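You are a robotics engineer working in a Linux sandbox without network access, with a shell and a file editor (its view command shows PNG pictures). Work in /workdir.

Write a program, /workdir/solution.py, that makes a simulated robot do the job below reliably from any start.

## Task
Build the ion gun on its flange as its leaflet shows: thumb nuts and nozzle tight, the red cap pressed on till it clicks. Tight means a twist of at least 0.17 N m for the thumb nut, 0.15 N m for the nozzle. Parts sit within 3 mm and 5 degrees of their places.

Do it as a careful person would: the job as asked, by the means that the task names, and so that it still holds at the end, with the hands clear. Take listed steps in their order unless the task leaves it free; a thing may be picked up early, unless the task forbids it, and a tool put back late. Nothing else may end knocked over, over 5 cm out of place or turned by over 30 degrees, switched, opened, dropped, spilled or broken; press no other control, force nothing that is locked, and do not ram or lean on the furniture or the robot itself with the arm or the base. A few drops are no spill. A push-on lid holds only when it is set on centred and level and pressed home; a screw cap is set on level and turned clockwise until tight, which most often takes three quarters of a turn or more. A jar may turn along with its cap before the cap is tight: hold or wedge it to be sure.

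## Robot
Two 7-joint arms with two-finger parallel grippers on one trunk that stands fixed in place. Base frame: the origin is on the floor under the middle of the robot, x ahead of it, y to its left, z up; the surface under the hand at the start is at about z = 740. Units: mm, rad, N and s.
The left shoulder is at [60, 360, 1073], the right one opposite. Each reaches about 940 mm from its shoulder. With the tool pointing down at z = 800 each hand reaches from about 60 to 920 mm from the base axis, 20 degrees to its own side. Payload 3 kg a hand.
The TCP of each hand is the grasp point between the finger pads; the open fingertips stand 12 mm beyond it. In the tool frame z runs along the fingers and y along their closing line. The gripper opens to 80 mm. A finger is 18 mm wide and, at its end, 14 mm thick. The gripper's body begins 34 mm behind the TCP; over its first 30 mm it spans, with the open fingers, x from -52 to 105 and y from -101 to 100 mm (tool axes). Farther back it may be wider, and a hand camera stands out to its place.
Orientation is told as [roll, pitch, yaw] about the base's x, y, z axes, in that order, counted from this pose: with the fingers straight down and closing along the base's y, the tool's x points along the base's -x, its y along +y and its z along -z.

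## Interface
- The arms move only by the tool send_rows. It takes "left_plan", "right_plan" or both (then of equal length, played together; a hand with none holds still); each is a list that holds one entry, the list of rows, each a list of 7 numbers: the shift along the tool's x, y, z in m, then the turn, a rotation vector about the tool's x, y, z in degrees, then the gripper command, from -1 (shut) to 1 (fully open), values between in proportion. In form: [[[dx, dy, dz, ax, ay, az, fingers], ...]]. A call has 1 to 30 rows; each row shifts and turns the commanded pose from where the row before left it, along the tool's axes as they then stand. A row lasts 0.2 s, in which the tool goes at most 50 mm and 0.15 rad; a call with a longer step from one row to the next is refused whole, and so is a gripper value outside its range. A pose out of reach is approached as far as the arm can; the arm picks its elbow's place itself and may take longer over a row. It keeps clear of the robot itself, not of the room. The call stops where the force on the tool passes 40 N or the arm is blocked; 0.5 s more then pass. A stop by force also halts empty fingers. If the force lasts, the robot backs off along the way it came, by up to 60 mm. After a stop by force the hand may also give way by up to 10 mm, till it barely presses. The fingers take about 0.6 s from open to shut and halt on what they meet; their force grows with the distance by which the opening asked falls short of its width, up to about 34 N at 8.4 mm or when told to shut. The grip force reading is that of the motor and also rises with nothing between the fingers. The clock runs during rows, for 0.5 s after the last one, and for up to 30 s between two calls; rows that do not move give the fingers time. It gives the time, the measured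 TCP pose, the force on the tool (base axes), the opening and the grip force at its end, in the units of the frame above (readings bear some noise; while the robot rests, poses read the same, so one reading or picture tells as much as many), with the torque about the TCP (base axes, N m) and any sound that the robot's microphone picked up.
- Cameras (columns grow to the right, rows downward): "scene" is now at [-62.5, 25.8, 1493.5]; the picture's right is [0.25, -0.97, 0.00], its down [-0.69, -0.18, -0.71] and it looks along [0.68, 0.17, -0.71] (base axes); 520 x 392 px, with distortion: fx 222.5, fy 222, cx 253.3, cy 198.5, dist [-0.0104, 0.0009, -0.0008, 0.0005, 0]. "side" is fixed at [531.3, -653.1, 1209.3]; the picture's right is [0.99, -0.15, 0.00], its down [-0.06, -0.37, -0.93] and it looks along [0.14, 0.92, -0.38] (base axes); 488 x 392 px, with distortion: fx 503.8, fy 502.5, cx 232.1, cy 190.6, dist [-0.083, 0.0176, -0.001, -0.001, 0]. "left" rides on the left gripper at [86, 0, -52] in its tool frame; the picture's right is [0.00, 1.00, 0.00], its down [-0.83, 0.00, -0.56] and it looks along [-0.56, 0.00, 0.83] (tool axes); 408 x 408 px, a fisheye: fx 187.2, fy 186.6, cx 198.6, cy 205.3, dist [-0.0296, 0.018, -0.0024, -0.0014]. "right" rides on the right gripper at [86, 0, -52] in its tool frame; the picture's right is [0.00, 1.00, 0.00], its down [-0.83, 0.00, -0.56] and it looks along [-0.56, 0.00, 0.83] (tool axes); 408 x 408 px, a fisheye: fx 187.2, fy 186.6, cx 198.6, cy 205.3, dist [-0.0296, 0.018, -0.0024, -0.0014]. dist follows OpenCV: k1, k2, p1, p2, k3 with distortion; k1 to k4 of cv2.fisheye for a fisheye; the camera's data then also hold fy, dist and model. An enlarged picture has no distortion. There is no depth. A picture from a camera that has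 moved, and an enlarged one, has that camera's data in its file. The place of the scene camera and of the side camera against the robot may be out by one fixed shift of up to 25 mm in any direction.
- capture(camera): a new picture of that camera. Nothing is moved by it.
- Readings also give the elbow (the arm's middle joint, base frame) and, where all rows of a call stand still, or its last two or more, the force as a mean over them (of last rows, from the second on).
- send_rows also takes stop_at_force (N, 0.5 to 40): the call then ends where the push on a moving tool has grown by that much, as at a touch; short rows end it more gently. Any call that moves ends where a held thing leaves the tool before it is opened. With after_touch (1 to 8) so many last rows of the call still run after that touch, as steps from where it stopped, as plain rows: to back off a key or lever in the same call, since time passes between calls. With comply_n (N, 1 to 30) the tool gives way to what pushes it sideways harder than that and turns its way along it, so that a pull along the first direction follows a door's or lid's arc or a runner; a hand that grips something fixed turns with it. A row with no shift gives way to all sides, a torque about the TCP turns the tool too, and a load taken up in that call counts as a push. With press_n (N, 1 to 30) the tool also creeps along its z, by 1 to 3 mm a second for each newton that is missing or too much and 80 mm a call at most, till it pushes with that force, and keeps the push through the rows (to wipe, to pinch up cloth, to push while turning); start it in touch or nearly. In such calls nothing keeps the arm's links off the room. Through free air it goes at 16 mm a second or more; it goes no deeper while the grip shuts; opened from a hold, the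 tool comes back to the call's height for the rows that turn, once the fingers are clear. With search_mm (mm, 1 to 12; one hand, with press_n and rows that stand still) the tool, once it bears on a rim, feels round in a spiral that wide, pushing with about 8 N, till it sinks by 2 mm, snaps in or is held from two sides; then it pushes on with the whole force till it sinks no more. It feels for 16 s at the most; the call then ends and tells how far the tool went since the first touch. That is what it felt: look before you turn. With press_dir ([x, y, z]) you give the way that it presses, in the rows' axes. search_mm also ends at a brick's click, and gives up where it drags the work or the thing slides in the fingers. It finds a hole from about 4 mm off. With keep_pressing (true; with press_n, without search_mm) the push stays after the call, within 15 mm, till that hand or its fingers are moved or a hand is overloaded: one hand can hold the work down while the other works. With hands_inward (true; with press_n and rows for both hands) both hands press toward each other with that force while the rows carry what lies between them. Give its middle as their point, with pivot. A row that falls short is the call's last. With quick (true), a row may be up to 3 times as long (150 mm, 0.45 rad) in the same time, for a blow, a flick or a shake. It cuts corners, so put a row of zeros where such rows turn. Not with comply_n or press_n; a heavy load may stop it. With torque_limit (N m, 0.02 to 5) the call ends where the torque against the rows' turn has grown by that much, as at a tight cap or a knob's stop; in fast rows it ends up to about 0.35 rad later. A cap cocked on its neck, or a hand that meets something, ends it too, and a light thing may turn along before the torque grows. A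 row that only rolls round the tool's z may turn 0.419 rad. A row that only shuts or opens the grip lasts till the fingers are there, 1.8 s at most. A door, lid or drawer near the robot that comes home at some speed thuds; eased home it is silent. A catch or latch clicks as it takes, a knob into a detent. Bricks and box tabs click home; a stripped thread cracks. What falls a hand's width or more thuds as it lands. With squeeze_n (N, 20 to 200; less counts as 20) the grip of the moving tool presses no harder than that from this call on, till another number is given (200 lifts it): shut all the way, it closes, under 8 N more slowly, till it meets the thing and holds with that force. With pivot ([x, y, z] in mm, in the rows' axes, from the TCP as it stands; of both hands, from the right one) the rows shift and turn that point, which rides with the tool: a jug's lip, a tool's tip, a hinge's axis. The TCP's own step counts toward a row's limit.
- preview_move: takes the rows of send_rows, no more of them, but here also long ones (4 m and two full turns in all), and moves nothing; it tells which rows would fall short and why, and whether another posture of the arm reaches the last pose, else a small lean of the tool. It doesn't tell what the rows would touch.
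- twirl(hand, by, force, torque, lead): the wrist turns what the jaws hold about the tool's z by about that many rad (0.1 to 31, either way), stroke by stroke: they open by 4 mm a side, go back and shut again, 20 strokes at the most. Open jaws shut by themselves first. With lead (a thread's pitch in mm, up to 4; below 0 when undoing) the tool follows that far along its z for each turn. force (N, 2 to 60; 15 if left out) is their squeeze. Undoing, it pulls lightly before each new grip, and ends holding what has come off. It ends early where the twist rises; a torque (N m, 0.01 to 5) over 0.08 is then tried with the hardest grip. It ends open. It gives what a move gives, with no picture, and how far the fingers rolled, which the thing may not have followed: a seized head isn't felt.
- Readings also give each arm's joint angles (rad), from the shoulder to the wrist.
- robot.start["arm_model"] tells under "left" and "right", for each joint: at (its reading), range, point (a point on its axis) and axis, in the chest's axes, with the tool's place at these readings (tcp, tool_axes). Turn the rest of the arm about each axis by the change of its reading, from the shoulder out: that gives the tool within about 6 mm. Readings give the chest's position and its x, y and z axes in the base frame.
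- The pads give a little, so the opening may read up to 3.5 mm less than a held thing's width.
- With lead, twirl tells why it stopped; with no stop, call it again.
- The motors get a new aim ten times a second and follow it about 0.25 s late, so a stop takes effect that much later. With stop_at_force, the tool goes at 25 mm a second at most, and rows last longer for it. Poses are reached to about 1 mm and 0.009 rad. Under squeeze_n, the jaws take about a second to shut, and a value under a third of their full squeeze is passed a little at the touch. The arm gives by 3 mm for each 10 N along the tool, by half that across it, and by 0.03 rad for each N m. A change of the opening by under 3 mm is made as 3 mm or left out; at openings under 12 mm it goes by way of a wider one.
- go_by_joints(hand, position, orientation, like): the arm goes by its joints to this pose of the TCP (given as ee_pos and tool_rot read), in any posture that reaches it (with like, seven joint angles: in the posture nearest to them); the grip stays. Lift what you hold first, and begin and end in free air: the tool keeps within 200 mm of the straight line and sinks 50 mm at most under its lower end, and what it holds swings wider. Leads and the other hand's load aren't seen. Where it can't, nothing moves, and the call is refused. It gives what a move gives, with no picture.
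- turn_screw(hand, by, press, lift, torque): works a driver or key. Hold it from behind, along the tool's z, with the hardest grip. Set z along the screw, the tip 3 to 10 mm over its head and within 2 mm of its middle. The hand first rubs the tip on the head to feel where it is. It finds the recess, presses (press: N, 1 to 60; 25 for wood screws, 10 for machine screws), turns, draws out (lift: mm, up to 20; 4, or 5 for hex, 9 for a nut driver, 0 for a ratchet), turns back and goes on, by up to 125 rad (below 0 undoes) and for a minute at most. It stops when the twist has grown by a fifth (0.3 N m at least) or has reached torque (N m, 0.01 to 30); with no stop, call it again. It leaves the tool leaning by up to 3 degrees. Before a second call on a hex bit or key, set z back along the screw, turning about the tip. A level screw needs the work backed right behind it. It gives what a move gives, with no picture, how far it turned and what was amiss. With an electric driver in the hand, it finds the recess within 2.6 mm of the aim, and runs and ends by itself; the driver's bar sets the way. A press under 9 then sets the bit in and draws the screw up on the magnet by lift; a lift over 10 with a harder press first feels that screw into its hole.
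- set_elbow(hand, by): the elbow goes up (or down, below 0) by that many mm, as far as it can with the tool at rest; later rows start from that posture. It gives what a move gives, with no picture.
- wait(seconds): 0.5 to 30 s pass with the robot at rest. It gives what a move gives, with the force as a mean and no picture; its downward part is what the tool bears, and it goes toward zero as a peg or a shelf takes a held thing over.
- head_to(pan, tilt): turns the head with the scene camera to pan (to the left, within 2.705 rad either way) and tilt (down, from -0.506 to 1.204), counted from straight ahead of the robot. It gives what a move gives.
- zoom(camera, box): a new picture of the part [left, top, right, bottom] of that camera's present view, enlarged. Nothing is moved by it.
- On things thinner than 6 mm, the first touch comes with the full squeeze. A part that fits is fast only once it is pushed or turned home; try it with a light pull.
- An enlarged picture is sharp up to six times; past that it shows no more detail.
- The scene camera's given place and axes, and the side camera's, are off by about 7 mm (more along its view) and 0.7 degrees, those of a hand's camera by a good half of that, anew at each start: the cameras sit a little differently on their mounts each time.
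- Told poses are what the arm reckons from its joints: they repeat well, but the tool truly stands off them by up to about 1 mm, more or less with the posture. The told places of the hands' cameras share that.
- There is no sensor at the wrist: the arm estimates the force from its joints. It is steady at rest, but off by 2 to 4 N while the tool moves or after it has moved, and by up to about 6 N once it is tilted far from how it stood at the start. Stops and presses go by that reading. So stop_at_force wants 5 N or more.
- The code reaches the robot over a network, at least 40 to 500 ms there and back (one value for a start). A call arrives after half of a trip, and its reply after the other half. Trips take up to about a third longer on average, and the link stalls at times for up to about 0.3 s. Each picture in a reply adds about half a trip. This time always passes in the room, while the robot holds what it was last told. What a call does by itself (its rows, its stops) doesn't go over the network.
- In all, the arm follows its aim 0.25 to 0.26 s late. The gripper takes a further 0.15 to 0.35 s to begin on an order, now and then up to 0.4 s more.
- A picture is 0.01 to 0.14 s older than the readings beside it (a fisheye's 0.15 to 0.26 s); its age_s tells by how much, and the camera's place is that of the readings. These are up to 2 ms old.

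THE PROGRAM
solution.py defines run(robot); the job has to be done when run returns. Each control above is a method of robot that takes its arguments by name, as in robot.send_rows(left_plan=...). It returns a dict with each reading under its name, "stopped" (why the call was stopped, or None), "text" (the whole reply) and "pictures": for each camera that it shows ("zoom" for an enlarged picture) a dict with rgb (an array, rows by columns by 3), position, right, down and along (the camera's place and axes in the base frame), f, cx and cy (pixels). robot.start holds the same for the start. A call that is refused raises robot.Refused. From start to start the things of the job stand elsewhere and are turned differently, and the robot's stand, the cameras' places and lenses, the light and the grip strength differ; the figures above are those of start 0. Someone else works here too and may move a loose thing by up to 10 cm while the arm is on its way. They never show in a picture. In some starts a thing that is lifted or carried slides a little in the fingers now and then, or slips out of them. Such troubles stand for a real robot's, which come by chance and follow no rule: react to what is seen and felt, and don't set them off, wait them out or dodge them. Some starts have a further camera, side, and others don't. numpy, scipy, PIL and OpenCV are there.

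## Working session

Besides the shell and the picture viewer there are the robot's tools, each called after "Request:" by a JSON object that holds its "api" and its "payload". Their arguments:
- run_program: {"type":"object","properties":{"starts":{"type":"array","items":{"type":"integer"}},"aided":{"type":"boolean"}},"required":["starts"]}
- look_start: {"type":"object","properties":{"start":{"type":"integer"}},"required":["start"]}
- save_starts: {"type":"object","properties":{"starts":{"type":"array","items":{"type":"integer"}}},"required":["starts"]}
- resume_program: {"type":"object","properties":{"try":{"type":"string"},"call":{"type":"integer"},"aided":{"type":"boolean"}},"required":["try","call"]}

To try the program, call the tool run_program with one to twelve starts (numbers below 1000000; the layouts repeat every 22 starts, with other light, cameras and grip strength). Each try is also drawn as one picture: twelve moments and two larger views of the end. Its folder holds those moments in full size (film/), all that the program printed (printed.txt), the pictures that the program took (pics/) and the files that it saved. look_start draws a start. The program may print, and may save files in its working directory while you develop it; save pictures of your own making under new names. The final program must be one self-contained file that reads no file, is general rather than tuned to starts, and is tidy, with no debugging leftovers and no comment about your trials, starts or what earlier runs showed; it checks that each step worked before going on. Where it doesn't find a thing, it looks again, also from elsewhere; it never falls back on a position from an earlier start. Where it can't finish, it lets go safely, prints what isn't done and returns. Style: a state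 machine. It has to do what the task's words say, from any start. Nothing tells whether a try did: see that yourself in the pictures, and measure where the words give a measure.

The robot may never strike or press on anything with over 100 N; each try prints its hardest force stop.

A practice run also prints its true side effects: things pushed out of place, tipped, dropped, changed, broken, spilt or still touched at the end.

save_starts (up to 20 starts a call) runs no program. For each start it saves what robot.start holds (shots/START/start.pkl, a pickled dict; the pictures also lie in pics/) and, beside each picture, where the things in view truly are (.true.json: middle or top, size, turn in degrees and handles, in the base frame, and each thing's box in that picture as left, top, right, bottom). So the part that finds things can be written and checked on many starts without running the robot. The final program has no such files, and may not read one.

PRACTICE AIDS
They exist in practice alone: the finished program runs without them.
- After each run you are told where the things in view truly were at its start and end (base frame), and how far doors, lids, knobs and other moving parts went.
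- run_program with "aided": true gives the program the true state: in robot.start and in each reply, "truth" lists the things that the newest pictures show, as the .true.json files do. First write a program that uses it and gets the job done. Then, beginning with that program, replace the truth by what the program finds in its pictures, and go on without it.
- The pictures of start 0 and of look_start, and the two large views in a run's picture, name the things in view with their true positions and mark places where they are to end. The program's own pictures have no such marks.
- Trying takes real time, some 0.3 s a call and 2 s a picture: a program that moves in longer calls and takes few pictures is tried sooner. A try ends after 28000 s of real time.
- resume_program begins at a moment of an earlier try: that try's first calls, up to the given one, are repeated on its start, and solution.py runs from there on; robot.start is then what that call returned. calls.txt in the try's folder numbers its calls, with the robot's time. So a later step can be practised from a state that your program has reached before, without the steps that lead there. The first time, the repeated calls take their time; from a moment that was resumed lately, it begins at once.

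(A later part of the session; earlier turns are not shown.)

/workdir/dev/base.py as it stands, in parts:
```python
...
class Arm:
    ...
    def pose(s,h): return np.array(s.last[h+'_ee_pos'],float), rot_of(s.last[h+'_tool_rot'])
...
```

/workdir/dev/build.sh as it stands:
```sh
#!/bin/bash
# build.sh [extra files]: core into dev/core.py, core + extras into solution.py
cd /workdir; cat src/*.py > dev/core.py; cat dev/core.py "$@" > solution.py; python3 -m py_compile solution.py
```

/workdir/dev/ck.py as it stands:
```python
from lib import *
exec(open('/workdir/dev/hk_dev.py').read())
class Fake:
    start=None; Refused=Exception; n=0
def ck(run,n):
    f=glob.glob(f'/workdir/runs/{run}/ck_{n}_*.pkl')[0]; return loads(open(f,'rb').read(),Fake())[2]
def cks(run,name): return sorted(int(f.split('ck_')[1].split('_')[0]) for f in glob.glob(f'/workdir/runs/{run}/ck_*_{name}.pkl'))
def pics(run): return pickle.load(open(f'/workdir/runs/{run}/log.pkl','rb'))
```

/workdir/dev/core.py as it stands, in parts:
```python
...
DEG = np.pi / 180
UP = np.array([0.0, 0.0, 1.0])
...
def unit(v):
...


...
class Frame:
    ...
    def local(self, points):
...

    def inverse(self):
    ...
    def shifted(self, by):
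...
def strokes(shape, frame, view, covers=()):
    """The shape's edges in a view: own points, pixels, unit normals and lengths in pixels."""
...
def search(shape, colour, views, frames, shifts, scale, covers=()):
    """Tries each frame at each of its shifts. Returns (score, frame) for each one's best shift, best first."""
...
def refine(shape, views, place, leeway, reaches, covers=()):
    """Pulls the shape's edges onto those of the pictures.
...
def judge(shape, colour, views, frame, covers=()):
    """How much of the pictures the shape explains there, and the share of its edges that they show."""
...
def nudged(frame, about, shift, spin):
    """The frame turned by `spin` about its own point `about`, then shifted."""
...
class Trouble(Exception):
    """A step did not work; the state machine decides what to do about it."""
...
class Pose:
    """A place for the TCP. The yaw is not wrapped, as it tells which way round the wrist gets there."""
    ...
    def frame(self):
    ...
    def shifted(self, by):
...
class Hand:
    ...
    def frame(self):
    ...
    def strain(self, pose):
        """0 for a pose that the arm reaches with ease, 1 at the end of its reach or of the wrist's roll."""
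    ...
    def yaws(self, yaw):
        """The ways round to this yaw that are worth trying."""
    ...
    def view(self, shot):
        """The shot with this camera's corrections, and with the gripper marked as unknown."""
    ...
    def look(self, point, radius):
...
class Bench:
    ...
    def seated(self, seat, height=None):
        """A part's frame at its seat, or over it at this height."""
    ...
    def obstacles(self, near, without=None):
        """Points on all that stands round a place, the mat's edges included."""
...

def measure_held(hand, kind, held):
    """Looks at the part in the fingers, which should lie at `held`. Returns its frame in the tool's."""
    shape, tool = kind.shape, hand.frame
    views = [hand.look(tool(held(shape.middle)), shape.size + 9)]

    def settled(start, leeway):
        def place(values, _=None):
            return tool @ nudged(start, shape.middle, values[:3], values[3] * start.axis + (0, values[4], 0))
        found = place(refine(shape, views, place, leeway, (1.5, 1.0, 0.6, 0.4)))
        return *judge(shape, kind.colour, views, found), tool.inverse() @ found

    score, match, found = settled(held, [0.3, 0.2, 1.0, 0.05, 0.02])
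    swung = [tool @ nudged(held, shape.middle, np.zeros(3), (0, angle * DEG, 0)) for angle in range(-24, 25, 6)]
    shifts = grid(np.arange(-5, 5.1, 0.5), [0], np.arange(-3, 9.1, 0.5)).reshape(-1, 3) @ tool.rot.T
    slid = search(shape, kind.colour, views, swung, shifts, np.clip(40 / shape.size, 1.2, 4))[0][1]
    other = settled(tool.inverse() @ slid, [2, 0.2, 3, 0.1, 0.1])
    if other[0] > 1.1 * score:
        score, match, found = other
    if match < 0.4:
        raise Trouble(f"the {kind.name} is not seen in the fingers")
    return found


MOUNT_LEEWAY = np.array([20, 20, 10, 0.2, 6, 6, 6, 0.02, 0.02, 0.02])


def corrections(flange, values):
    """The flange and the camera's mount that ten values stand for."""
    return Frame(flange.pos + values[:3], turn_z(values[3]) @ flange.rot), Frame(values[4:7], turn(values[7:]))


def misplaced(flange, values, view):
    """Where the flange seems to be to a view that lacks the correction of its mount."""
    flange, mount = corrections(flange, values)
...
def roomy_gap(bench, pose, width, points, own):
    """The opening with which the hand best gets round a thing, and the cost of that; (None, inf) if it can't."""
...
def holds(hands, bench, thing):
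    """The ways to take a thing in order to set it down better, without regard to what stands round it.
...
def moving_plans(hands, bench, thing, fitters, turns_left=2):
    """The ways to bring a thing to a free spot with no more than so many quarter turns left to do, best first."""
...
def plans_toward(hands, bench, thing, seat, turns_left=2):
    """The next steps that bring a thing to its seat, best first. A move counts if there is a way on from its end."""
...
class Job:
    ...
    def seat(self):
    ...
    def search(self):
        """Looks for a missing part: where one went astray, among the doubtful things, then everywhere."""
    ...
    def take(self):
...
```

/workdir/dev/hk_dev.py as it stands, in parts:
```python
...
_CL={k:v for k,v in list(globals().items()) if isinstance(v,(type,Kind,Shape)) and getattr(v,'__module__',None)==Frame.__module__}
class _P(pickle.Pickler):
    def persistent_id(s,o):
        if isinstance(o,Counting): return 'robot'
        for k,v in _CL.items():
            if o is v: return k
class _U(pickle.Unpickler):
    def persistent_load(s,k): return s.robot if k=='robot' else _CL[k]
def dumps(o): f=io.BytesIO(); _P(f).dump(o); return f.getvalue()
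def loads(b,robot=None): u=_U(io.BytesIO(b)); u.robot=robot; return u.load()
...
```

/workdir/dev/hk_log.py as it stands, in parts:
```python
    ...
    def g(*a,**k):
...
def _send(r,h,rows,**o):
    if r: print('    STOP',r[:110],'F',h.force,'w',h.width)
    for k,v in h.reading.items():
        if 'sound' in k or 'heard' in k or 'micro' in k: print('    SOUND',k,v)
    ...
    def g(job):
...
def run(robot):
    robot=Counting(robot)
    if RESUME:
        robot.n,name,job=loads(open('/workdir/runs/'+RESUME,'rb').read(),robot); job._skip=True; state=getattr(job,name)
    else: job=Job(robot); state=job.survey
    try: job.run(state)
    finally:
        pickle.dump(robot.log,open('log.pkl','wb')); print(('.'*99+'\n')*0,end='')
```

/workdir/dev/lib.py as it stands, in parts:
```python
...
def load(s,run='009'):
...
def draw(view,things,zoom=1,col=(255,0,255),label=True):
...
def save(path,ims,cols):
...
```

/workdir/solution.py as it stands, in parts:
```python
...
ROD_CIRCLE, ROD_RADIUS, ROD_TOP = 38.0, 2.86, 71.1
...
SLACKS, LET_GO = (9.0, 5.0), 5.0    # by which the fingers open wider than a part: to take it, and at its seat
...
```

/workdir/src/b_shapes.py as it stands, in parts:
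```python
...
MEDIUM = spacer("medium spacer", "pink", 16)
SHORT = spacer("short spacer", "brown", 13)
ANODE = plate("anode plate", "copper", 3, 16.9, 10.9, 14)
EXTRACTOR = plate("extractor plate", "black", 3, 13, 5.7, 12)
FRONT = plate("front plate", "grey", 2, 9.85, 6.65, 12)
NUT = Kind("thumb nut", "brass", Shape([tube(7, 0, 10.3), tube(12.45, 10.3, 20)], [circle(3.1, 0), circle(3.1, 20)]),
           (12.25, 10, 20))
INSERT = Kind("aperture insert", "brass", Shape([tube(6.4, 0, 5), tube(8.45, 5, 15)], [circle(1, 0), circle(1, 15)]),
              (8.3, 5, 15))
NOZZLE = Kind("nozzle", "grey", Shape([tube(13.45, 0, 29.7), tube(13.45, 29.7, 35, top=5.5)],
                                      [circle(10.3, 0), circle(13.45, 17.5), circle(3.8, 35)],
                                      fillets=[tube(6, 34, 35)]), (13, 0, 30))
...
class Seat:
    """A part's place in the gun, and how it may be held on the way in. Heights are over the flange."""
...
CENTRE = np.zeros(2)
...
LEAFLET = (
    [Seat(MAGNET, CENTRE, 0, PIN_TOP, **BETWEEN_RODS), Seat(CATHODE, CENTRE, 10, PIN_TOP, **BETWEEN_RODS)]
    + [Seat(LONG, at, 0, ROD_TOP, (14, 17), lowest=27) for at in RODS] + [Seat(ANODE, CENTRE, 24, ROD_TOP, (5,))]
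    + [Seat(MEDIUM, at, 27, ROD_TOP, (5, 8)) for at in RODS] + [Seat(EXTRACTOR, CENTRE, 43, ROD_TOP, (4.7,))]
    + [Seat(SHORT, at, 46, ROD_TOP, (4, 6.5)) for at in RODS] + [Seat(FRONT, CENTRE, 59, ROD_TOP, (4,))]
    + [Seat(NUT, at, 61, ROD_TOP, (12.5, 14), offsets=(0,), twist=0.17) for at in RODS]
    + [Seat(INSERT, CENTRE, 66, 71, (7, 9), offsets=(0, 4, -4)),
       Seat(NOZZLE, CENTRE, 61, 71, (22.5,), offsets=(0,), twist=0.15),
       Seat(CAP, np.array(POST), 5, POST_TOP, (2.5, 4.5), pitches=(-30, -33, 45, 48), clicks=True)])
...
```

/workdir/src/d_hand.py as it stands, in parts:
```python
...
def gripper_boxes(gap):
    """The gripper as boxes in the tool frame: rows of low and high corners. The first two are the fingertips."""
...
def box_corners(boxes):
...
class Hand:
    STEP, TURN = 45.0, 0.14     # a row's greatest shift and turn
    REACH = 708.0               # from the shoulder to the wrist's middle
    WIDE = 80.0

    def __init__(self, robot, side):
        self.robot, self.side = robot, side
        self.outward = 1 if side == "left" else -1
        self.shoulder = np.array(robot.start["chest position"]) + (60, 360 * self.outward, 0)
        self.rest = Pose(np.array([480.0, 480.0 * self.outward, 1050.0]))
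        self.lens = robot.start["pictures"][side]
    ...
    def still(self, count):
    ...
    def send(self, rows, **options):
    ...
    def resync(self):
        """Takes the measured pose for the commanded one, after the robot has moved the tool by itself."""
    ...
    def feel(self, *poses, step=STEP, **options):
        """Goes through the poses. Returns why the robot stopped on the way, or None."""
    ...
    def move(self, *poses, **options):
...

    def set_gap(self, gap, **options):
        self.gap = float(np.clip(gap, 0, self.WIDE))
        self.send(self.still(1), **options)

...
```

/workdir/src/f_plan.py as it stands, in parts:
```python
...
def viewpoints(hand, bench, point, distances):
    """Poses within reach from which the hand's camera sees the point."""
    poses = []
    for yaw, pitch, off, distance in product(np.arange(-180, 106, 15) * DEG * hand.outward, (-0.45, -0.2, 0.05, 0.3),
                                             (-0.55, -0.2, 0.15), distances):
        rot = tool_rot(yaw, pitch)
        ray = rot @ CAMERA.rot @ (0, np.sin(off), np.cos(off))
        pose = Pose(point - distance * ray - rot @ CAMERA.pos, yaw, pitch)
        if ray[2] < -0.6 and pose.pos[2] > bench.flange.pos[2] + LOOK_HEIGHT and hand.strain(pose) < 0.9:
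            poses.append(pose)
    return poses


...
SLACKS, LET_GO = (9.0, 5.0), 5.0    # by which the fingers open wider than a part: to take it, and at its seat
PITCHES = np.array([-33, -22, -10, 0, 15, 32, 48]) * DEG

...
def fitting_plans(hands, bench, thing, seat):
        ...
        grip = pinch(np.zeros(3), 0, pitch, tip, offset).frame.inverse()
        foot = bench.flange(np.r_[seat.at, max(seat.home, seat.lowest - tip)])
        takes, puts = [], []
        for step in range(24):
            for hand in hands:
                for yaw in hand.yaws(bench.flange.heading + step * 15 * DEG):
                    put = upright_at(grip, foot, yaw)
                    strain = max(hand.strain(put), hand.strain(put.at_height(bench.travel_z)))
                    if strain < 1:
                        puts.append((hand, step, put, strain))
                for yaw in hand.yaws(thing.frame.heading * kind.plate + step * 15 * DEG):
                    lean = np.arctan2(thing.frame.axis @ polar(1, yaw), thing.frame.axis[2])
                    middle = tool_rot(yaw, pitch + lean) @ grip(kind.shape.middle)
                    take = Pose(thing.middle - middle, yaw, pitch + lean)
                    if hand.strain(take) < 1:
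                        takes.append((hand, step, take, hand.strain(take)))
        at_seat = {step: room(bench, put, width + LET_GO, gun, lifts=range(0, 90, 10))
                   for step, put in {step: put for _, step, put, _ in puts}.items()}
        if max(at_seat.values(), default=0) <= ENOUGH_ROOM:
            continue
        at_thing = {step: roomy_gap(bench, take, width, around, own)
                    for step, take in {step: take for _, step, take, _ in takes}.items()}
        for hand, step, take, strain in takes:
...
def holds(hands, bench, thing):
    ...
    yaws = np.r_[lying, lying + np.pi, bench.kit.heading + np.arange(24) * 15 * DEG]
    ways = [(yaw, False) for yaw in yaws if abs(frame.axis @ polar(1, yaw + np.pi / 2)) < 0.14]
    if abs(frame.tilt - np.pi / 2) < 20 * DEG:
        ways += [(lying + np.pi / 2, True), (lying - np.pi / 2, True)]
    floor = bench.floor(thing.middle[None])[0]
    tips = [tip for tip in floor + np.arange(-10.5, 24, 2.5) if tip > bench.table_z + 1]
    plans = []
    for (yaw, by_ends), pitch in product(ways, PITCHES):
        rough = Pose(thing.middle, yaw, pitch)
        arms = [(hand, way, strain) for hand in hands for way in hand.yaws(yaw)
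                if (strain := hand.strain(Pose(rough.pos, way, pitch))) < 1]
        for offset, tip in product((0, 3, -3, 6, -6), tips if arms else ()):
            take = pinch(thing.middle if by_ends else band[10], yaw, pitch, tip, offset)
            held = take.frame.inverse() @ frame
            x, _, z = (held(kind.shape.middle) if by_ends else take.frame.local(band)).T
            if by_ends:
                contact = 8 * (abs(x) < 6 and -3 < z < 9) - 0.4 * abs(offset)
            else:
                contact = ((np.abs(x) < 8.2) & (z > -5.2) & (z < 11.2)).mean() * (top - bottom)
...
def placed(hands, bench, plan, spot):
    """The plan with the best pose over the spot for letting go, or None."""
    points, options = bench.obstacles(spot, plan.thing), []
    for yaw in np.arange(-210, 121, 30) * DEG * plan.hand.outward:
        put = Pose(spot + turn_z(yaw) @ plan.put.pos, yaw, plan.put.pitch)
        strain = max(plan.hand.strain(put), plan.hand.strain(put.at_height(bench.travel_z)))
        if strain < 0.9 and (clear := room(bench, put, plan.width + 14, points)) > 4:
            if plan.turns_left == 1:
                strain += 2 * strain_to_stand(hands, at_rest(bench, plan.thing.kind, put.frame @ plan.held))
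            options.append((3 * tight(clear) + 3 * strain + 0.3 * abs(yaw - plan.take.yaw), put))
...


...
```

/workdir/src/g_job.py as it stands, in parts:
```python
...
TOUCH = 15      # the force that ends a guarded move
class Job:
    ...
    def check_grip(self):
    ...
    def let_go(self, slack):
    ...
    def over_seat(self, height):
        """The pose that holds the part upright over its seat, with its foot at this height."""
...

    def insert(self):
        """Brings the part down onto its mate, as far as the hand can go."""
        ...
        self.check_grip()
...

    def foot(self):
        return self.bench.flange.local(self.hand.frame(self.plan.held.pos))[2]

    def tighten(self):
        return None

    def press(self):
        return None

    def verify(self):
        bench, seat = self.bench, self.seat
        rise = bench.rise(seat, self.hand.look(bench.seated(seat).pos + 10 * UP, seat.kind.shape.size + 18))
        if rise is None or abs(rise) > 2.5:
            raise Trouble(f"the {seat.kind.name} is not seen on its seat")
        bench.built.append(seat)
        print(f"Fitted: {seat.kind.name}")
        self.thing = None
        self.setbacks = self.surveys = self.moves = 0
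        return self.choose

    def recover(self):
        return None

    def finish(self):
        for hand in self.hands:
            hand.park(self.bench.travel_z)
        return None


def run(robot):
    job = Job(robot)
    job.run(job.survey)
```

```bash
cd /workdir && python3 - <<'EOF'
E='src/e_bench.py'
s=open(E).read(); a=s.index('def measure_held'); b=s.index('MOUNT_LEEWAY =')
s=s[:a]+'''def measure_held(hand, kind, held):
    """Looks at the part in the fingers, which was taken at `held`. Returns its frame in the tool's.

    One picture tells little about depth, so a part that has moved is taken to have slid downward.
    """
    shape, tool = kind.shape, hand.frame
    expected = tool @ held
    views = [hand.look(expected(shape.middle), shape.size + 9)]
    ray, closing = unit(expected(shape.middle) - views[0].frame.pos), tool.rot[:, 1]
    axes, pinched = np.stack([np.cross(closing, UP), closing, UP]), expected.local(tool((0, 0, 6)))

    def settled(start, leeway):
        def moved(values):
            return nudged(start, pinched, values[:3] @ axes, values[3] * start.axis + values[4] * closing)

        def place(values, _=None):
            return moved(values).shifted(values[5] * ray)
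        values = refine(shape, views, place, leeway, (1.5, 1.0, 0.6, 0.4))
        return *judge(shape, kind.colour, views, place(values)), moved(values)

    score, match, found = settled(expected, [0.1, 0.2, 1.0, 0.05, 0.01, 3])
    swung = [nudged(expected, pinched, np.zeros(3), angle * DEG * closing) for angle in range(-24, 25, 4)]
    shifts = np.outer(np.arange(-10, 5, 0.25), UP)
    slid = search(shape, kind.colour, views, swung, shifts, np.clip(40 / shape.size, 1.2, 4))[0][1]
    other = settled(slid, [0.1, 0.2, 2, 0.1, 0.1, 3])
    if other[0] > 1.1 * score:
        score, match, found = other
    if match < 0.4:
        raise Trouble(f"the {kind.name} is not seen in the fingers")
    return tool.inverse() @ found


'''+s[b:]
open(E,'w').write(s)
EOF
dev/build.sh dev/hk_dev.py dev/hk_log.py; cd dev; cat > t_held.py <<'EOF'
from ck import *
import core
ims=[]
_r=core.refine
def rf(*a,**k):
    v=_r(*a,**k); print('     v',v); return v
if os.environ.get('V'): core.refine=rf
for run in sys.argv[1:]:
  L=pics(run)
  for n in cks(run,'insert'):
    if not [k for k in cks(run,'aim') if k<n]: continue
    j=ck(run,n); j0=ck(run,max(k for k in cks(run,'aim') if k<n)); h=j.hand
    pic=[p for k,t,c,p in L if k<=n][-1]; v=h.view((pic,h.width)); kind=j.seat.kind; h.look=lambda *a:v; held=j0.plan.held
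    r=measure_held(h,kind,held); print(run,n,kind.name,r(kind.shape.middle)-held(kind.shape.middle),Rotation.from_matrix(r.rot@held.rot.T).as_rotvec(degrees=True))
    im=draw(v,[(kind.shape,h.frame@held)],1,(0,255,0)); _,uv,_,_=strokes(kind.shape,h.frame@r,v)
    for u,w in uv.round().astype(int):
        if 0<=u<408 and 0<=w<408: im[w,u]=(255,0,255)
    ims.append(im)
save('/tmp/m.png',ims[-12:],4)
EOF
V=1 OMP_NUM_THREADS=1 python3 t_held.py 012_start0 013_start0
```

```text
     v [-0.    0.22 -0.51 -0.01 -0.   -0.09]
     v [-0.    0.23  0.22 -0.02 -0.01  0.04]
012_start0 125 ring magnet [0.06 0.23 0.5 ] [ 0.05 -0.14  0.36]
     v [ 0.    0.02  0.81 -0.   -0.   -1.44]
     v [-0.    0.    0.   -0.   -0.03 -3.14]
012_start0 154 cathode [-0.16  0.02 -0.79] [ 0.01 -0.2   0.03]
     v [ 0.   -0.1   0.42  0.   -0.    0.89]
     v [ 0.   -0.1   0.04  0.01  0.03  1.82]
012_start0 183 long spacer [-0.04 -0.1  -0.42] [ 0.   -0.27 -0.  ]
     v [ 0.01  0.33  0.77  0.   -0.    0.5 ]
     v [-0.    0.33  0.02  0.01 -0.01  0.26]
012_start0 212 long spacer [-0.04  0.33 -0.77] [ 0.   -0.23 -0.05]
     v [-0.01  0.18  0.12 -0.    0.01 -3.98]
     v [ 0.    0.38  0.2  -0.01  0.03  1.59]
012_start0 241 long spacer [0.25 0.38 1.29] [0.   1.77 0.81]
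     v [-0.    0.07 -0.23 -0.    0.01  1.09]
     v [ 0.    0.06 -0.47 -0.    0.01  1.07]
012_start0 270 anode plate [0.02 0.07 0.23] [-0.    0.29  0.15]
     v [ 0.   -0.06  0.11  0.   -0.   -0.6 ]
     v [-0.   -0.06  0.11  0.01 -0.   -0.6 ]
013_start0 125 ring magnet [-0.03 -0.06 -0.1 ] [-0.01 -0.21 -0.1 ]
     v [-0.    0.07 -0.2  -0.    0.01 -2.47]
     v [-0.    0.04  0.14 -0.   -0.   -2.85]
013_start0 154 cathode [0.04 0.05 0.36] [ 0.02 -0.15  0.13]
```

```bash
cd /workdir && python3 - <<'EOF'
G='src/g_job.py'
s=open(G).read(); a=s.index('    def insert(self):'); b=s.index('    def verify(self):')
s=s[:a]+'''    def foot(self):
        """The height of the held part's foot over the flange."""
        return self.bench.flange.local(self.hand.frame(self.plan.held.pos))[2]

    def lower(self, height, force=TOUCH):
        """Goes straight down until the part's foot is at this height, or is held up."""
        hand = self.hand
        hand.feel(hand.pose.shifted((height - self.foot()) * UP), step=4, stop_at_force=force)
        self.check_grip()

    def insert(self):
        """Brings the part down onto its mate, as far as the hand can go."""
        plan, hand, seat = self.plan, self.hand, self.seat
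        tips = self.over_seat(0).frame(box_corners(gripper_boxes(plan.width)[:2]))[..., 2].min()
        end = max(seat.home + 0.3, seat.lowest + self.bench.flange.pos[2] - tips)
        hand.move(self.over_seat(max(seat.entry, ROD_TOP) + 6), step=15)
        hand.move(self.over_seat(seat.entry + 3), step=15, stop_at_force=TOUCH)
        self.lower(end)
        if seat.twist:
            return self.tighten
        if seat.clicks:
            return self.press
        if self.foot() > max(end + 2, seat.entry - 3):
            hand.find_hole()
            self.lower(end)
        if self.foot() > end + 2.5:
            raise Trouble(f"the {seat.kind.name} did not go on")
        self.let_go(LET_GO)
        return self.verify

    def tighten(self):
        return None

    def press(self):
        return None

'''+s[b:]
open(G,'w').write(s)
D='src/d_hand.py'
s=open(D).read()
s=s.replace('''    def set_gap(self''','''    def find_hole(self):
        """Feels round with the held part, which bears on a rim, until it sinks."""
        down = (-UP @ self.frame.rot).tolist()
        self.send(self.still(3), press_n=10, press_dir=down, search_mm=3)
        self.resync()

    def set_gap(self''')
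open(D,'w').write(s)
s=open('dev/hk_log.py').read()
s=s.replace("    for k,v in h.reading.items():","    if 'press_n' in o: print('    PRESS',[l for l in h.reading['text'].split('\\n') if not any(w in l for w in('elbow','joint','chest','head pan',('right_' if h.side=='left' else 'left_')))])\n    for k,v in h.reading.items():")
open('dev/hk_log.py','w').write(s)
EOF
dev/build.sh dev/hk_dev.py dev/hk_log.py; echo 'RESUME="013_start0/ck_149_aim.pkl"' >> solution.py
```

```text
(no output)
```

Request:
{"api": "resume_program", "payload": {"try": "013_start0", "call": 149}}

```text
start 0: the program ran to its end; ended at 706 s after 366 calls; force stops 0; side effects: none; picture: runs/014_start0/film.png
truly, at the start (base frame, mm): ring magnet middle [565.0, 434.0, 757.0], turned -24.0 degrees; cathode middle [641.0, 311.0, 757.0], turned 114.0 degrees; long spacer middle [652.0, 85.0, 764.0], turned 168.0 degrees; long spacer middle [561.0, 364.0, 764.0], turned 175.0 degrees; long spacer middle [778.0, 68.0, 764.0], turned 18.0 degrees; anode plate middle [660.0, 426.0, 759.0], turned 10.0 degrees; medium spacer middle [686.0, 351.0, 760.0], turned -69.0 degrees; medium spacer middle [604.0, 306.0, 760.0], turned 40.0 degrees; medium spacer middle [808.0, 74.0, 760.0], turned 153.0 degrees; extractor plate middle [767.0, 478.0, 758.0], turned -90.0 degrees; short spacer middle [661.0, -33.0, 758.0], turned 157.0 degrees; short spacer middle [583.0, 51.0, 758.0], turned -89.0 degrees; short spacer middle [868.0, -6.0, 746.0], turned 57.0 degrees; front plate middle [762.0, 358.0, 758.0], turned -90.0 degrees; aperture insert middle [577.0, 487.0, 759.0], turned -175.0 degrees; thumb nut middle [660.0, -85.0, 750.0], turned -66.0 degrees
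truly, at the end (base frame, mm): ring magnet middle [693.0, 233.0, 775.0], turned -4.0 degrees; cathode middle [694.0, 233.0, 785.0], turned 100.0 degrees; long spacer middle [675.0, 266.0, 782.0], turned 177.0 degrees; long spacer middle [731.0, 233.0, 782.0], turned 176.0 degrees; long spacer middle [674.0, 200.0, 782.0], turned 14.0 degrees; anode plate middle [689.0, 241.0, 801.0], turned 30.0 degrees; medium spacer middle [674.0, 266.0, 804.0], turned -69.0 degrees; medium spacer middle [732.0, 233.0, 804.0], turned 41.0 degrees; medium spacer middle [675.0, 200.0, 804.0], turned -163.0 degrees; extractor plate middle [703.0, 232.0, 819.0], turned -89.0 degrees; short spacer middle [675.0, 266.0, 821.0], turned 157.0 degrees; short spacer middle [731.0, 232.0, 821.0], turned -59.0 degrees; short spacer middle [868.0, -6.0, 746.0], turned 57.0 degrees; front plate middle [762.0, 358.0, 758.0], turned -90.0 degrees; aperture insert middle [577.0, 487.0, 759.0], turned -175.0 degrees; thumb nut middle [660.0, -85.0, 750.0], turned -66.0 degrees
rue [0.34 0.14 0.  ] -0.10
    held [-0.01 -0.19  0.75] [-0.   -0.24  0.09] w 12.3
[380 t522 l] insert cpu 20 
[386 t533 l] verify cpu 20 
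    rise -1.205480526303976
Fitted: medium spacer
[387 t533 l] inspect cpu 20 
    saw extractor plate [757.3 477.9 757.2] tilt 0 sc 653 m 0.87
[396 t545 l] decide cpu 21 
    plan left extractor plate take y0 p0 gap 35.0 put [693. 233. 830.] y0 p0 FIT held [ 0.   0.  16.7]
[397 t545 l] take cpu 22 
    confirm [ 0.32 -0.33  0.  ]
[404 t559 l] aim cpu 22 
    flange True [0.22 0.41 0.  ] -0.06
    held [ 0.01 -0.08  0.19] [-0.    0.14  0.25] w 24.6
[409 t564 l] insert cpu 22 
[415 t574 l] verify cpu 22 
    rise -1.5287607944176287
Fitted: extractor plate
[416 t574 l] inspect cpu 22 
    saw short spacer [582.8  51.1 758. ] tilt 0 sc 88 m 0.96
[425 t586 l] decide cpu 23 
    plan left short spacer take y-165 p-0 gap 22.4 put [731. 233. 832.] y-135 p0 FIT held [ 0. -0. 16.]
[426 t586 l] take cpu 23 
    confirm [-0.09 -0.02  0.  ]
[433 t598 l] aim cpu 23 
    flange True [0.27 0.   0.  ] 0.01
    held [-0.01 -0.03 -0.01] [ 0.   -0.24  0.06] w 12.9
[438 t603 l] insert cpu 24 
[444 t613 l] verify cpu 24 
    rise -0.3259191458882995
Fitted: short spacer
[445 t613 l] inspect cpu 24 
    saw short spacer [661.2 -32.5 758.1] tilt 0 sc 83 m 0.95
[454 t625 l] decide cpu 25 
    plan left short spacer take y-90 p0 gap 22.4 put [674. 266. 832.] y-90 p0 FIT held [-0. -0. 16.]
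[455 t625 l] take cpu 25 
    confirm [ 0.22 -0.19  0.  ]
[462 t637 l] aim cpu 25 
    flange True [0.27 0.23 0.  ] -0.05
    held [-0.01 -0.18 -0.33] [-0.   -0.17  0.06] w 12.9
[467 t642 l] insert cpu 25 
[473 t652 l] verify cpu 26 
    rise -1.3637784075573407
Fitted: short spacer
[474 t652 l] inspect cpu 26 
    saw short spacer [867.6  -5.5 746.1] tilt 0 sc 88 m 0.92
[483 t662 l] decide cpu 26 
[483 t662 l] inspect cpu 27 
    saw thumb nut [822.   22.  761.6] tilt 0 sc 137 m 0.88
[492 t672 l] decide cpu 29 
    plan left thumb nut take y-30 p-22 gap 33.5 put [668. 450. 774.] y-60 p-22 left 0 held [ 7.09  0.   20.55]
[493 t672 l] take cpu 30 
    confirm [ 0.81 -0.48  0.  ]
[500 t686 l] set_down cpu 30 
[506 t697 l] inspect cpu 30 
    saw thumb nut [668.9 449.2 761.6] tilt 0 sc 143 m 0.92
[515 t706 l] decide cpu 32 
Setback: found no way to take the short spacer
[515 t706 l] recover cpu 33 
Not done: short spacer
Not done: front plate
Not done: thumb nut
Not done: thumb nut
Not done: thumb nut
Not done: aperture insert
Not done: nozzle
Not done: red cap
```

```bash
cd /workdir/dev; cat > t_dbg.py <<'EOF'
from ck import *
j=ck('014_start0',515) if False else loads(open('/workdir/runs/014_start0/ck_515_decide.pkl','rb').read(),Fake())[2]
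b=j.bench; t=j.thing; hands=j.hands
print(t.kind.name,t.middle,b.kit.local(t.middle))
hs=holds(hands,b,t); print(len(hs)); around=b.obstacles(t.middle,t)
seen={}
for p in hs:
    k=(p.hand.side,round(p.take.yaw/DEG),round(p.take.pitch/DEG)); g=roomy_gap(b,p.take,p.width,around,t.skin)
    seen.setdefault(k,[round(p.hand.strain(p.take),2),0,0]); seen[k][1]+=1; seen[k][2]+=g[0] is not None
print(seen)
P=list(moving_plans(hands,b,t,hands)); print(len(P),[(p.take.yaw/DEG,p.take.pitch/DEG,p.put.pos.round(),p.put.yaw/DEG) for p in P[:6]])
P=list(islice(plans_toward(hands,b,t,j.seat),5)); print(len(P),[(p.take.pos,p.take.yaw/DEG,p.take.pitch/DEG,p.put.pos.round(),p.put.yaw/DEG) for p in P[:6]])
EOF
OMP_NUM_THREADS=1 python3 t_dbg.py; grep -n "flange\|held\|rise\|STOP\|PRESS" ../runs/014_start0/printed.txt | head -30 | cut -c1-150
```

```text
short spacer [867.63  -5.45 746.12] [ 173.69 -238.76  -23.7 ]
0
{}
0 []
0 []
2:    flange True [ 0.11 -0.23  0.  ] -0.00
3:    held [ 0.02 -0.01  0.25] [-0.01 -0.16 -0.04] w 17.1
6:    rise -0.30275413640959137
11:    plan left long spacer take y-135 p-0 gap 22.4 put [731. 233. 809.] y-135 p0 FIT held [ 0.  0. 26.]
15:    flange True [-0.26  0.11  0.  ] 0.05
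16:    held [ 0.02 -0.21  0.41] [0.   0.11 0.28] w 12.3
19:    rise -0.5275118666992283
24:    plan left long spacer take y-60 p0 gap 22.4 put [674. 266. 809.] y-60 p0 FIT held [ 0. -0. 26.]
28:    flange True [-0.13  0.05  0.  ] -0.02
29:    held [-0.03  0.01 -0.39] [-0.   -0.23 -0.01] w 12.3
32:    rise 0.020534860004886465
38:    plan left long spacer take y15 p-0 gap 22.4 put [674. 200. 809.] y15 p0 FIT held [-0.  0. 26.]
42:    flange True [ 0.05 -0.21  0.  ] -0.00
43:    held [-0.04  0.13 -0.42] [-0.   -0.27 -0.14] w 12.3
46:    rise -0.1568374378955468
51:    plan left anode plate take y-20 p0 gap 42.8 put [693. 233. 811.] y0 p0 FIT held [ 0.  0. 17.]
55:    flange True [0.2  0.23 0.  ] 0.02
56:    held [ 0.   -0.07 -0.02] [ 0.    0.08 -0.03] w 32.4
59:    rise -0.7820796883919527
64:    plan left medium spacer take y-30 p0 gap 22.4 put [731. 233. 814.] y-30 p0 FIT held [-0.  0. 17.]
68:    flange True [-0.   -0.09  0.  ] -0.07
69:    held [-0.02 -0.23 -0.34] [-0.   -0.29 -0.02] w 13.2
72:    rise -0.900506697253725
77:    plan left medium spacer take y-90 p0 gap 22.4 put [674. 265. 814.] y-90 p0 FIT held [ 0. -0. 17.]
81:    flange True [0.05 0.19 0.  ] -0.04
82:    held [-0.02 -0.05 -0.28] [ 0.   -0.28  0.06] w 13.2
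85:    rise -1.3546389016614775
90:    plan left medium spacer take y0 p-22 gap 22.4 put [655. 460. 769.] y30 p-22 left 0 held [ 5.3   0.   16.12]
97:    plan left medium spacer take y-120 p0 gap 22.4 put [674. 200. 814.] y-120 p0 FIT held [-0. -0. 17.]
101:    flange True [0.34 0.14 0.  ] -0.10
```

```bash
cd /workdir/dev && cat > t_dbg.py <<'EOF'
from ck import *
j=ck('014_start0',515) if False else loads(open('/workdir/runs/014_start0/ck_515_decide.pkl','rb').read(),Fake())[2]
b=j.bench; t=j.thing; hands=j.hands
for h in hands:
  for p in(-40,-33,-22,32,40,48):
    print(h.side,p,[(int(y),round(float(h.strain(Pose(t.middle+8*UP,y*DEG,p*DEG))),2)) for y in np.arange(-240,241,15) if h.strain(Pose(t.middle+8*UP,y*DEG,p*DEG))<1.5 and any(abs(w-y*DEG)<.01 for w in h.yaws(y*DEG))])
m=pickle.load(open('../shots/0/start.pkl','rb'))['arm_model']['right']
print(m)
EOF
OMP_NUM_THREADS=1 python3 t_dbg.py
```

```text
left -40 [(-60, 1.3), (-45, 1.19), (-30, 1.15), (-15, 1.15), (0, 1.21), (15, 1.34)]
left -33 [(-60, 1.39), (-45, 1.28), (-30, 1.23), (-15, 1.24), (0, 1.3), (15, 1.43)]
left -22 [(-30, 1.46), (-15, 1.47)]
left 32 [(-225, 1.32), (-210, 1.25), (-195, 1.25), (-180, 1.32), (-165, 1.45)]
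left 40 [(-225, 1.42), (-210, 1.15), (-195, 1.15), (-180, 1.21), (-165, 1.34), (120, 1.41)]
left 48 [(-210, 1.12), (-195, 1.12), (-180, 1.14), (-165, 1.27), (105, 1.45), (120, 1.26)]
right -40 [(-15, 1.28), (0, 1.15), (15, 1.1), (30, 1.09), (45, 1.14), (60, 1.25), (75, 1.47)]
right -33 [(-15, 1.37), (0, 1.24), (15, 1.18), (30, 1.18), (45, 1.23), (60, 1.34)]
right -22 [(0, 1.47), (15, 1.41), (30, 1.41), (45, 1.45)]
right 32 [(165, 1.39), (180, 1.26), (195, 1.2), (210, 1.19), (225, 1.34)]
right 40 [(-120, 1.4), (-105, 1.47), (165, 1.28), (180, 1.15), (195, 1.1), (210, 1.09), (225, 1.44)]
right 48 [(-120, 1.25), (-105, 1.41), (150, 1.46), (165, 1.21), (180, 1.09), (195, 1.06), (210, 1.06)]
{'at': [0.3543, 0.13718, 0.10315, 2.09317, -0.01885, 0.91316, 0.4653], 'range': [[-2.86234, 2.86234], [-1.72788, 1.72788], [-2.86234, 2.86234], [0.10472, 3.03687], [-2.86234, 2.86234], [-0.57596, 3.12414], [-3.64774, 2.07694]], 'point': [[60.0, -360.0, 0.0], [60.0, -360.0, 0.0], [100.5, -345.0, 313.0], [173.8, -308.8, 301.8], [490.6, -150.6, 132.0], [490.6, -150.6, 132.0], [569.1, -111.0, 24.9]], 'axis': [[0.0, 0.0, 1.0], [-0.3469, 0.9379, 0.0], [0.1283, 0.0474, 0.9906], [-0.4407, 0.8975, 0.0141], [0.7059, 0.3562, -0.6122], [-0.4511, 0.8925, -0.0009], [-0.0006, -0.0013, -1.0]], 'slides': [False, False, False, False, False, False, False], 'tcp': [569.1, -111.2, -75.1], 'tool_axes': [[-1.0, -0.0027, 0.0006], [-0.0027, 1.0, -0.0013], [-0.0006, -0.0013, -1.0]]}
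```

```bash
cd /workdir && python3 - <<'EOF'
def sub(path,a,b,n=1):
    s=open(path).read(); assert a in s,(path,a); s=s.replace(a,b) if n==0 else s.replace(a,b,n); open(path,'w').write(s)
sub('src/d_hand.py','REACH = 708.0 ','REACH = 718.0 ')
F='src/f_plan.py'
sub(F,'[-33, -22, -10, 0, 15, 32, 48]','[-33, -22, -10, 0, 15, 32, 38, 43, 48]')
sub(F,'rough = Pose(thing.middle, yaw, pitch)\n        arms','arms')
sub(F,'hand.strain(Pose(rough.pos, way, pitch))','hand.strain(Pose(thing.middle + 9 * UP, way, pitch))')
sub(F,'hand.strain(pose) < 0.9:\n            poses','hand.strain(pose) < 0.8:\n            poses')
sub(F,'if strain < 0.9 and (clear','if strain < 0.8 and (clear')
sub(F,'''                    if strain < 1:
                        puts''','''                    if strain < 0.9:
                        puts''')
sub(F,'if hand.strain(take) < 1:','if hand.strain(take) < 0.9:')
B='src/b_shapes.py'
sub(B,'"copper", 3,','"copper", 2.4,'); sub(B,'"black", 3, 13','"black", 2.4, 13'); sub(B,'"grey", 2, 9.85','"grey", 2.4, 9.85')
sub(B,'Seat(MEDIUM, at, 27,','Seat(MEDIUM, at, 26.4,'); sub(B,'Seat(EXTRACTOR, CENTRE, 43,','Seat(EXTRACTOR, CENTRE, 42.4,'); sub(B,'Seat(SHORT, at, 46,','Seat(SHORT, at, 44.8,'); sub(B,'Seat(FRONT, CENTRE, 59,','Seat(FRONT, CENTRE, 57.8,')
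sub(B,'Seat(NUT, at, 61,','Seat(NUT, at, 60.2,'); sub(B,'Seat(INSERT, CENTRE, 66, 71,','Seat(INSERT, CENTRE, 64.8, 69.8,'); sub(B,'Seat(NOZZLE, CENTRE, 61, 71,','Seat(NOZZLE, CENTRE, 60.2, 69.8,')
s=open('dev/hk_dev.py').read()
s=s.replace("        for k,v in _CL.items():","        if isinstance(o,Seat): return 'seat%d'%[i for i,q in enumerate(LEAFLET) if q is o][0]\n        for k,v in _CL.items():").replace("return s.robot if k=='robot' else _CL[k]","return s.robot if k=='robot' else LEAFLET[int(k[4:])] if k.startswith('seat') else _CL[k]")
open('dev/hk_dev.py','w').write(s)
s=open('dev/hk_log.py').read()
s=s.replace("job._skip=True;","job._skip=True; job.bench.built=LEAFLET[:len(job.bench.built)];")
open('dev/hk_log.py','w').write(s)
EOF
dev/build.sh dev/hk_dev.py dev/hk_log.py; echo 'RESUME="014_start0/ck_515_decide.pkl"' >> solution.py; cd dev; python3 - <<'EOF'
from ck import *
j=loads(open('/workdir/runs/014_start0/ck_515_decide.pkl','rb').read(),Fake())[2]
P=list(islice(plans_toward(j.hands,j.bench,j.thing,j.seat),3)); print(len(P),[(p.hand.side,p.take.pos,p.take.yaw/DEG,p.take.pitch/DEG,p.put.pos.round(),p.put.yaw/DEG) for p in P[:6]])
EOF
```

```text
3 [('right', array([865.85,  -5.94, 756.81]), np.float64(195.19581347896383), np.float64(38.0), array([632., -19., 769.]), np.float64(180.0)), ('right', array([866.03,  -6.38, 756.81]), np.float64(210.1958134789638), np.float64(38.0), array([632., -19., 769.]), np.float64(180.0)), ('right', array([865.85,  -5.94, 756.81]), np.float64(195.19581347896383), np.float64(38.0), array([668., -31., 769.]), np.float64(180.0))]
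```

Request:
{"api": "resume_program", "payload": {"try": "014_start0", "call": 515}}

```text
start 0: the program ran to its end; ended at 836 s after 92 calls; force stops 0; side effects: gun nut is still touched; picture: runs/015_start0/film.png
truly, at the start (base frame, mm): ring magnet middle [565.0, 434.0, 757.0], turned -24.0 degrees; cathode middle [641.0, 311.0, 757.0], turned 114.0 degrees; long spacer middle [652.0, 85.0, 764.0], turned 168.0 degrees; long spacer middle [561.0, 364.0, 764.0], turned 175.0 degrees; long spacer middle [778.0, 68.0, 764.0], turned 18.0 degrees; anode plate middle [660.0, 426.0, 759.0], turned 10.0 degrees; medium spacer middle [686.0, 351.0, 760.0], turned -69.0 degrees; medium spacer middle [604.0, 306.0, 760.0], turned 40.0 degrees; medium spacer middle [808.0, 74.0, 760.0], turned 153.0 degrees; extractor plate middle [767.0, 478.0, 758.0], turned -90.0 degrees; short spacer middle [661.0, -33.0, 758.0], turned 157.0 degrees; short spacer middle [583.0, 51.0, 758.0], turned -89.0 degrees; short spacer middle [868.0, -6.0, 746.0], turned 57.0 degrees; front plate middle [762.0, 358.0, 758.0], turned -90.0 degrees; aperture insert middle [577.0, 487.0, 759.0], turned -175.0 degrees; thumb nut middle [660.0, -85.0, 750.0], turned -66.0 degrees
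truly, at the end (base frame, mm): ring magnet middle [693.0, 233.0, 775.0], turned -4.0 degrees; cathode middle [694.0, 233.0, 785.0], turned 100.0 degrees; long spacer middle [675.0, 266.0, 782.0], turned 167.0 degrees; long spacer middle [731.0, 233.0, 782.0], turned 176.0 degrees; long spacer middle [674.0, 199.0, 782.0], turned 18.0 degrees; anode plate middle [689.0, 242.0, 801.0], turned 30.0 degrees; medium spacer middle [675.0, 266.0, 804.0], turned -69.0 degrees; medium spacer middle [732.0, 233.0, 804.0], turned 40.0 degrees; medium spacer middle [675.0, 200.0, 804.0], turned 179.0 degrees; extractor plate middle [702.0, 233.0, 819.0], turned -90.0 degrees; short spacer middle [675.0, 265.0, 821.0], turned 157.0 degrees; short spacer middle [732.0, 233.0, 821.0], turned -59.0 degrees; short spacer middle [675.0, 200.0, 821.0], turned 59.0 degrees; front plate middle [703.0, 234.0, 834.0], turned -90.0 degrees; thumb nut middle [660.0, -85.0, 750.0], turned -66.0 degrees; thumb nut middle [696.0, 17.0, 762.0], turned 167.0 degrees
[515 t706 l] decide cpu 1 
    plan right short spacer take y195 p38 gap 22.4 put [632. -19. 769.] y180 p38 left 0 held [-9.13 -0.   14.69]
[518 t76 r] take cpu 2 
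    confirm [-0.54 -1.15  0.  ]
[525 t725 r] set_down cpu 2 
[531 t735 r] inspect cpu 2 
    saw short spacer [633.6 -19.6 759. ] tilt 0 sc 86 m 0.96
[540 t746 r] decide cpu 3 
    plan left short spacer take y0 p0 gap 22.4 put [674. 200. 831.] y15 p0 FIT held [-0. -0. 16.]
[543 t710 l] take cpu 3 
    confirm [-0.97  0.67  0.  ]
[550 t763 l] aim cpu 4 
    flange True [0.44 0.49 0.  ] -0.11
    held [-0.01 -0.12  0.33] [-0.   -0.2  -0.02] w 12.3
[555 t768 l] insert cpu 4 
[561 t778 l] verify cpu 4 
    rise 0.7850733569960724
Fitted: short spacer
[562 t778 l] inspect cpu 4 
    saw front plate [752.8 357.9 757.7] tilt 0 sc 726 m 0.94
[571 t789 l] decide cpu 5 
    plan left front plate take y-90 p0 gap 28.7 put [694. 233. 844.] y-90 p0 FIT held [-0. -0. 16.]
[572 t789 l] take cpu 5 
    confirm [-0.13 -0.21  0.  ]
[579 t800 l] aim cpu 5 
    flange True [0.39 0.4  0.  ] -0.12
    held [-0.   -0.18  0.04] [ 0.   -0.02 -0.06] w 18.9
[584 t805 l] insert cpu 5 
[590 t815 l] verify cpu 5 
    rise 0.18492149221577847
Fitted: front plate
[591 t815 l] decide cpu 6 
    plan left thumb nut take y-30 p-0 gap 33.5 put [732. 233. 855.] y-30 p0 FIT held [-0.   0.  24.5]
[592 t815 l] take cpu 6 
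    confirm [-0.94 -0.79  0.  ]
[599 t827 l] aim cpu 6 
    flange True [0.2 0.1 0. ] -0.05
    held [-0.08 -0.06  0.11] [ 0.   -0.5  -0.07] w 24.0
[604 t831 l] insert cpu 6 
[607 t836 l] tighten cpu 6 foot 65.7 F [-2.7  2.8  9.4]
Not done: thumb nut
Not done: thumb nut
Not done: thumb nut
Not done: aperture insert
Not done: nozzle
Not done: red cap
```

```bash
cd /workdir && cat > dev/hk_x.py <<'EOF'
def txt(h): print('    TEXT',[l for l in h.reading['text'].split('\n') if not any(w in l for w in('elbow','chest','head pan',('right_' if h.side=='left' else 'left_')))])
def x_tighten(job):
    h=job.hand
    job.lower(job.foot()+1.0) if False else None
    for k in range(3):
        h.reading=job.robot.twirl(hand=h.side,by=(3,12,31)[k],lead=1.0,torque=0.3,force=15); txt(h); print(list(h.reading.keys())); print('foot',job.foot())
        h.look(job.bench.seated(job.seat).pos+10*UP,22)
    return None
OVERRIDE['tighten']=x_tighten
RESUME="015_start0/ck_607_tighten.pkl"
EOF
dev/build.sh dev/hk_dev.py dev/hk_log.py dev/hk_x.py
```

```text
(no output)
```

Request:
{"api": "resume_program", "payload": {"try": "015_start0", "call": 607}}

```text
start 0: the program ran to its end; ended at 957 s after 6 calls; force stops 0; side effects: none; picture: runs/016_start0/film.png
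truly, at the start (base frame, mm): ring magnet middle [565.0, 434.0, 757.0], turned -24.0 degrees; cathode middle [641.0, 311.0, 757.0], turned 114.0 degrees; long spacer middle [652.0, 85.0, 764.0], turned 168.0 degrees; long spacer middle [561.0, 364.0, 764.0], turned 175.0 degrees; long spacer middle [778.0, 68.0, 764.0], turned 18.0 degrees; anode plate middle [660.0, 426.0, 759.0], turned 10.0 degrees; medium spacer middle [686.0, 351.0, 760.0], turned -69.0 degrees; medium spacer middle [604.0, 306.0, 760.0], turned 40.0 degrees; medium spacer middle [808.0, 74.0, 760.0], turned 153.0 degrees; extractor plate middle [767.0, 478.0, 758.0], turned -90.0 degrees; short spacer middle [661.0, -33.0, 758.0], turned 157.0 degrees; short spacer middle [583.0, 51.0, 758.0], turned -89.0 degrees; short spacer middle [868.0, -6.0, 746.0], turned 57.0 degrees; front plate middle [762.0, 358.0, 758.0], turned -90.0 degrees; aperture insert middle [577.0, 487.0, 759.0], turned -175.0 degrees; thumb nut middle [660.0, -85.0, 750.0], turned -66.0 degrees
truly, at the end (base frame, mm): ring magnet middle [693.0, 232.0, 775.0], turned -5.0 degrees; long spacer middle [675.0, 266.0, 782.0], turned 167.0 degrees; long spacer middle [731.0, 232.0, 782.0], turned 176.0 degrees; long spacer middle [674.0, 199.0, 782.0], turned 17.0 degrees; anode plate middle [689.0, 241.0, 801.0], turned 30.0 degrees; medium spacer middle [675.0, 266.0, 804.0], turned -70.0 degrees; medium spacer middle [731.0, 232.0, 804.0], turned 40.0 degrees; medium spacer middle [674.0, 200.0, 804.0], turned 178.0 degrees; extractor plate middle [702.0, 232.0, 819.0], turned -90.0 degrees; short spacer middle [675.0, 265.0, 821.0], turned 157.0 degrees; short spacer middle [731.0, 232.0, 821.0], turned -59.0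 degrees; short spacer middle [675.0, 200.0, 821.0], turned 58.0 degrees; front plate middle [703.0, 233.0, 834.0], turned -90.0 degrees; aperture insert middle [577.0, 487.0, 759.0], turned -175.0 degrees; thumb nut middle [660.0, -85.0, 750.0], turned -66.0 degrees; thumb nut middle [696.0, 17.0, 762.0], turned 167.0 degrees
, 1.17, 1.51]', 'left_ft_torque: [-0.14, -0.23, 0.17]', 'left_width: 38.4', 'left_gripper_force: 0.1', 'left_joint angles: [-0.548, 0.967, 0.934, 1.602, -0.873, 1.045, -2.869]', 'fingers rolled: 3.002', 'strokes: 2']
['stopped', 'text', 'clock', 'left_ee_pos', 'left_tool_rot', 'left_ft_force', 'left_mean force', 'left_ft_torque', 'left_width', 'left_gripper_force', 'left_joint angles', 'left_elbow', 'right_ee_pos', 'right_tool_rot', 'right_ft_force', 'right_mean force', 'right_ft_torque', 'right_width', 'right_gripper_force', 'right_joint angles', 'right_elbow', 'chest position', 'chest axes', 'head pan, tilt', 'fingers rolled', 'strokes', 'pictures']
foot 60.22217845226463
    TEXT ['clock: 894.3', 'left_ee_pos: [730.7, 232.0, 854.7]', 'left_tool_rot: [-0.016, -0.012, -2.958]', 'left_ft_force: [-0.2, 0.3, 1.0]', 'left_mean force: [-0.14, 0.1, 1.09]', 'left_ft_torque: [0.04, -0.17, 0.15]', 'left_width: 38.4', 'left_gripper_force: 0.1', 'left_joint angles: [-0.323, 0.796, 0.618, 1.625, -0.56, 0.922, -2.449]', 'fingers rolled: 12.008', 'strokes: 5']
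['stopped', 'text', 'clock', 'left_ee_pos', 'left_tool_rot', 'left_ft_force', 'left_mean force', 'left_ft_torque', 'left_width', 'left_gripper_force', 'left_joint angles', 'left_elbow', 'right_ee_pos', 'right_tool_rot', 'right_ft_force', 'right_mean force', 'right_ft_torque', 'right_width', 'right_gripper_force', 'right_joint angles', 'right_elbow', 'chest position', 'chest axes', 'head pan, tilt', 'fingers rolled', 'strokes', 'pictures']
foot 59.72609199063878
    TEXT ['clock: 956.8', 'left_ee_pos: [731.1, 232.4, 852.8]', 'left_tool_rot: [-0.005, -0.005, 2.274]', 'left_ft_force: [-0.2, 0.6, 0.6]', 'left_mean force: [-0.21, 0.58, 0.57]', 'left_ft_torque: [-0.03, -0.26, 0.14]', 'left_width: 38.4', 'left_gripper_force: 0.2', 'left_joint angles: [-0.394, 0.834, 0.707, 1.63, -0.653, 0.929, -3.452]', 'fingers rolled: 16.755', 'strokes: 6']
['stopped', 'text', 'clock', 'left_ee_pos', 'left_tool_rot', 'left_ft_force', 'left_mean force', 'left_ft_torque', 'left_width', 'left_gripper_force', 'left_joint angles', 'left_elbow', 'right_ee_pos', 'right_tool_rot', 'right_ft_force', 'right_mean force', 'right_ft_torque', 'right_width', 'right_gripper_force', 'right_joint angles', 'right_elbow', 'chest position', 'chest axes', 'head pan, tilt', 'fingers rolled', 'strokes', 'pictures']
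foot 57.823739646431804
Not done: thumb nut
Not done: thumb nut
Not done: thumb nut
Not done: aperture insert
Not done: nozzle
Not done: red cap
```

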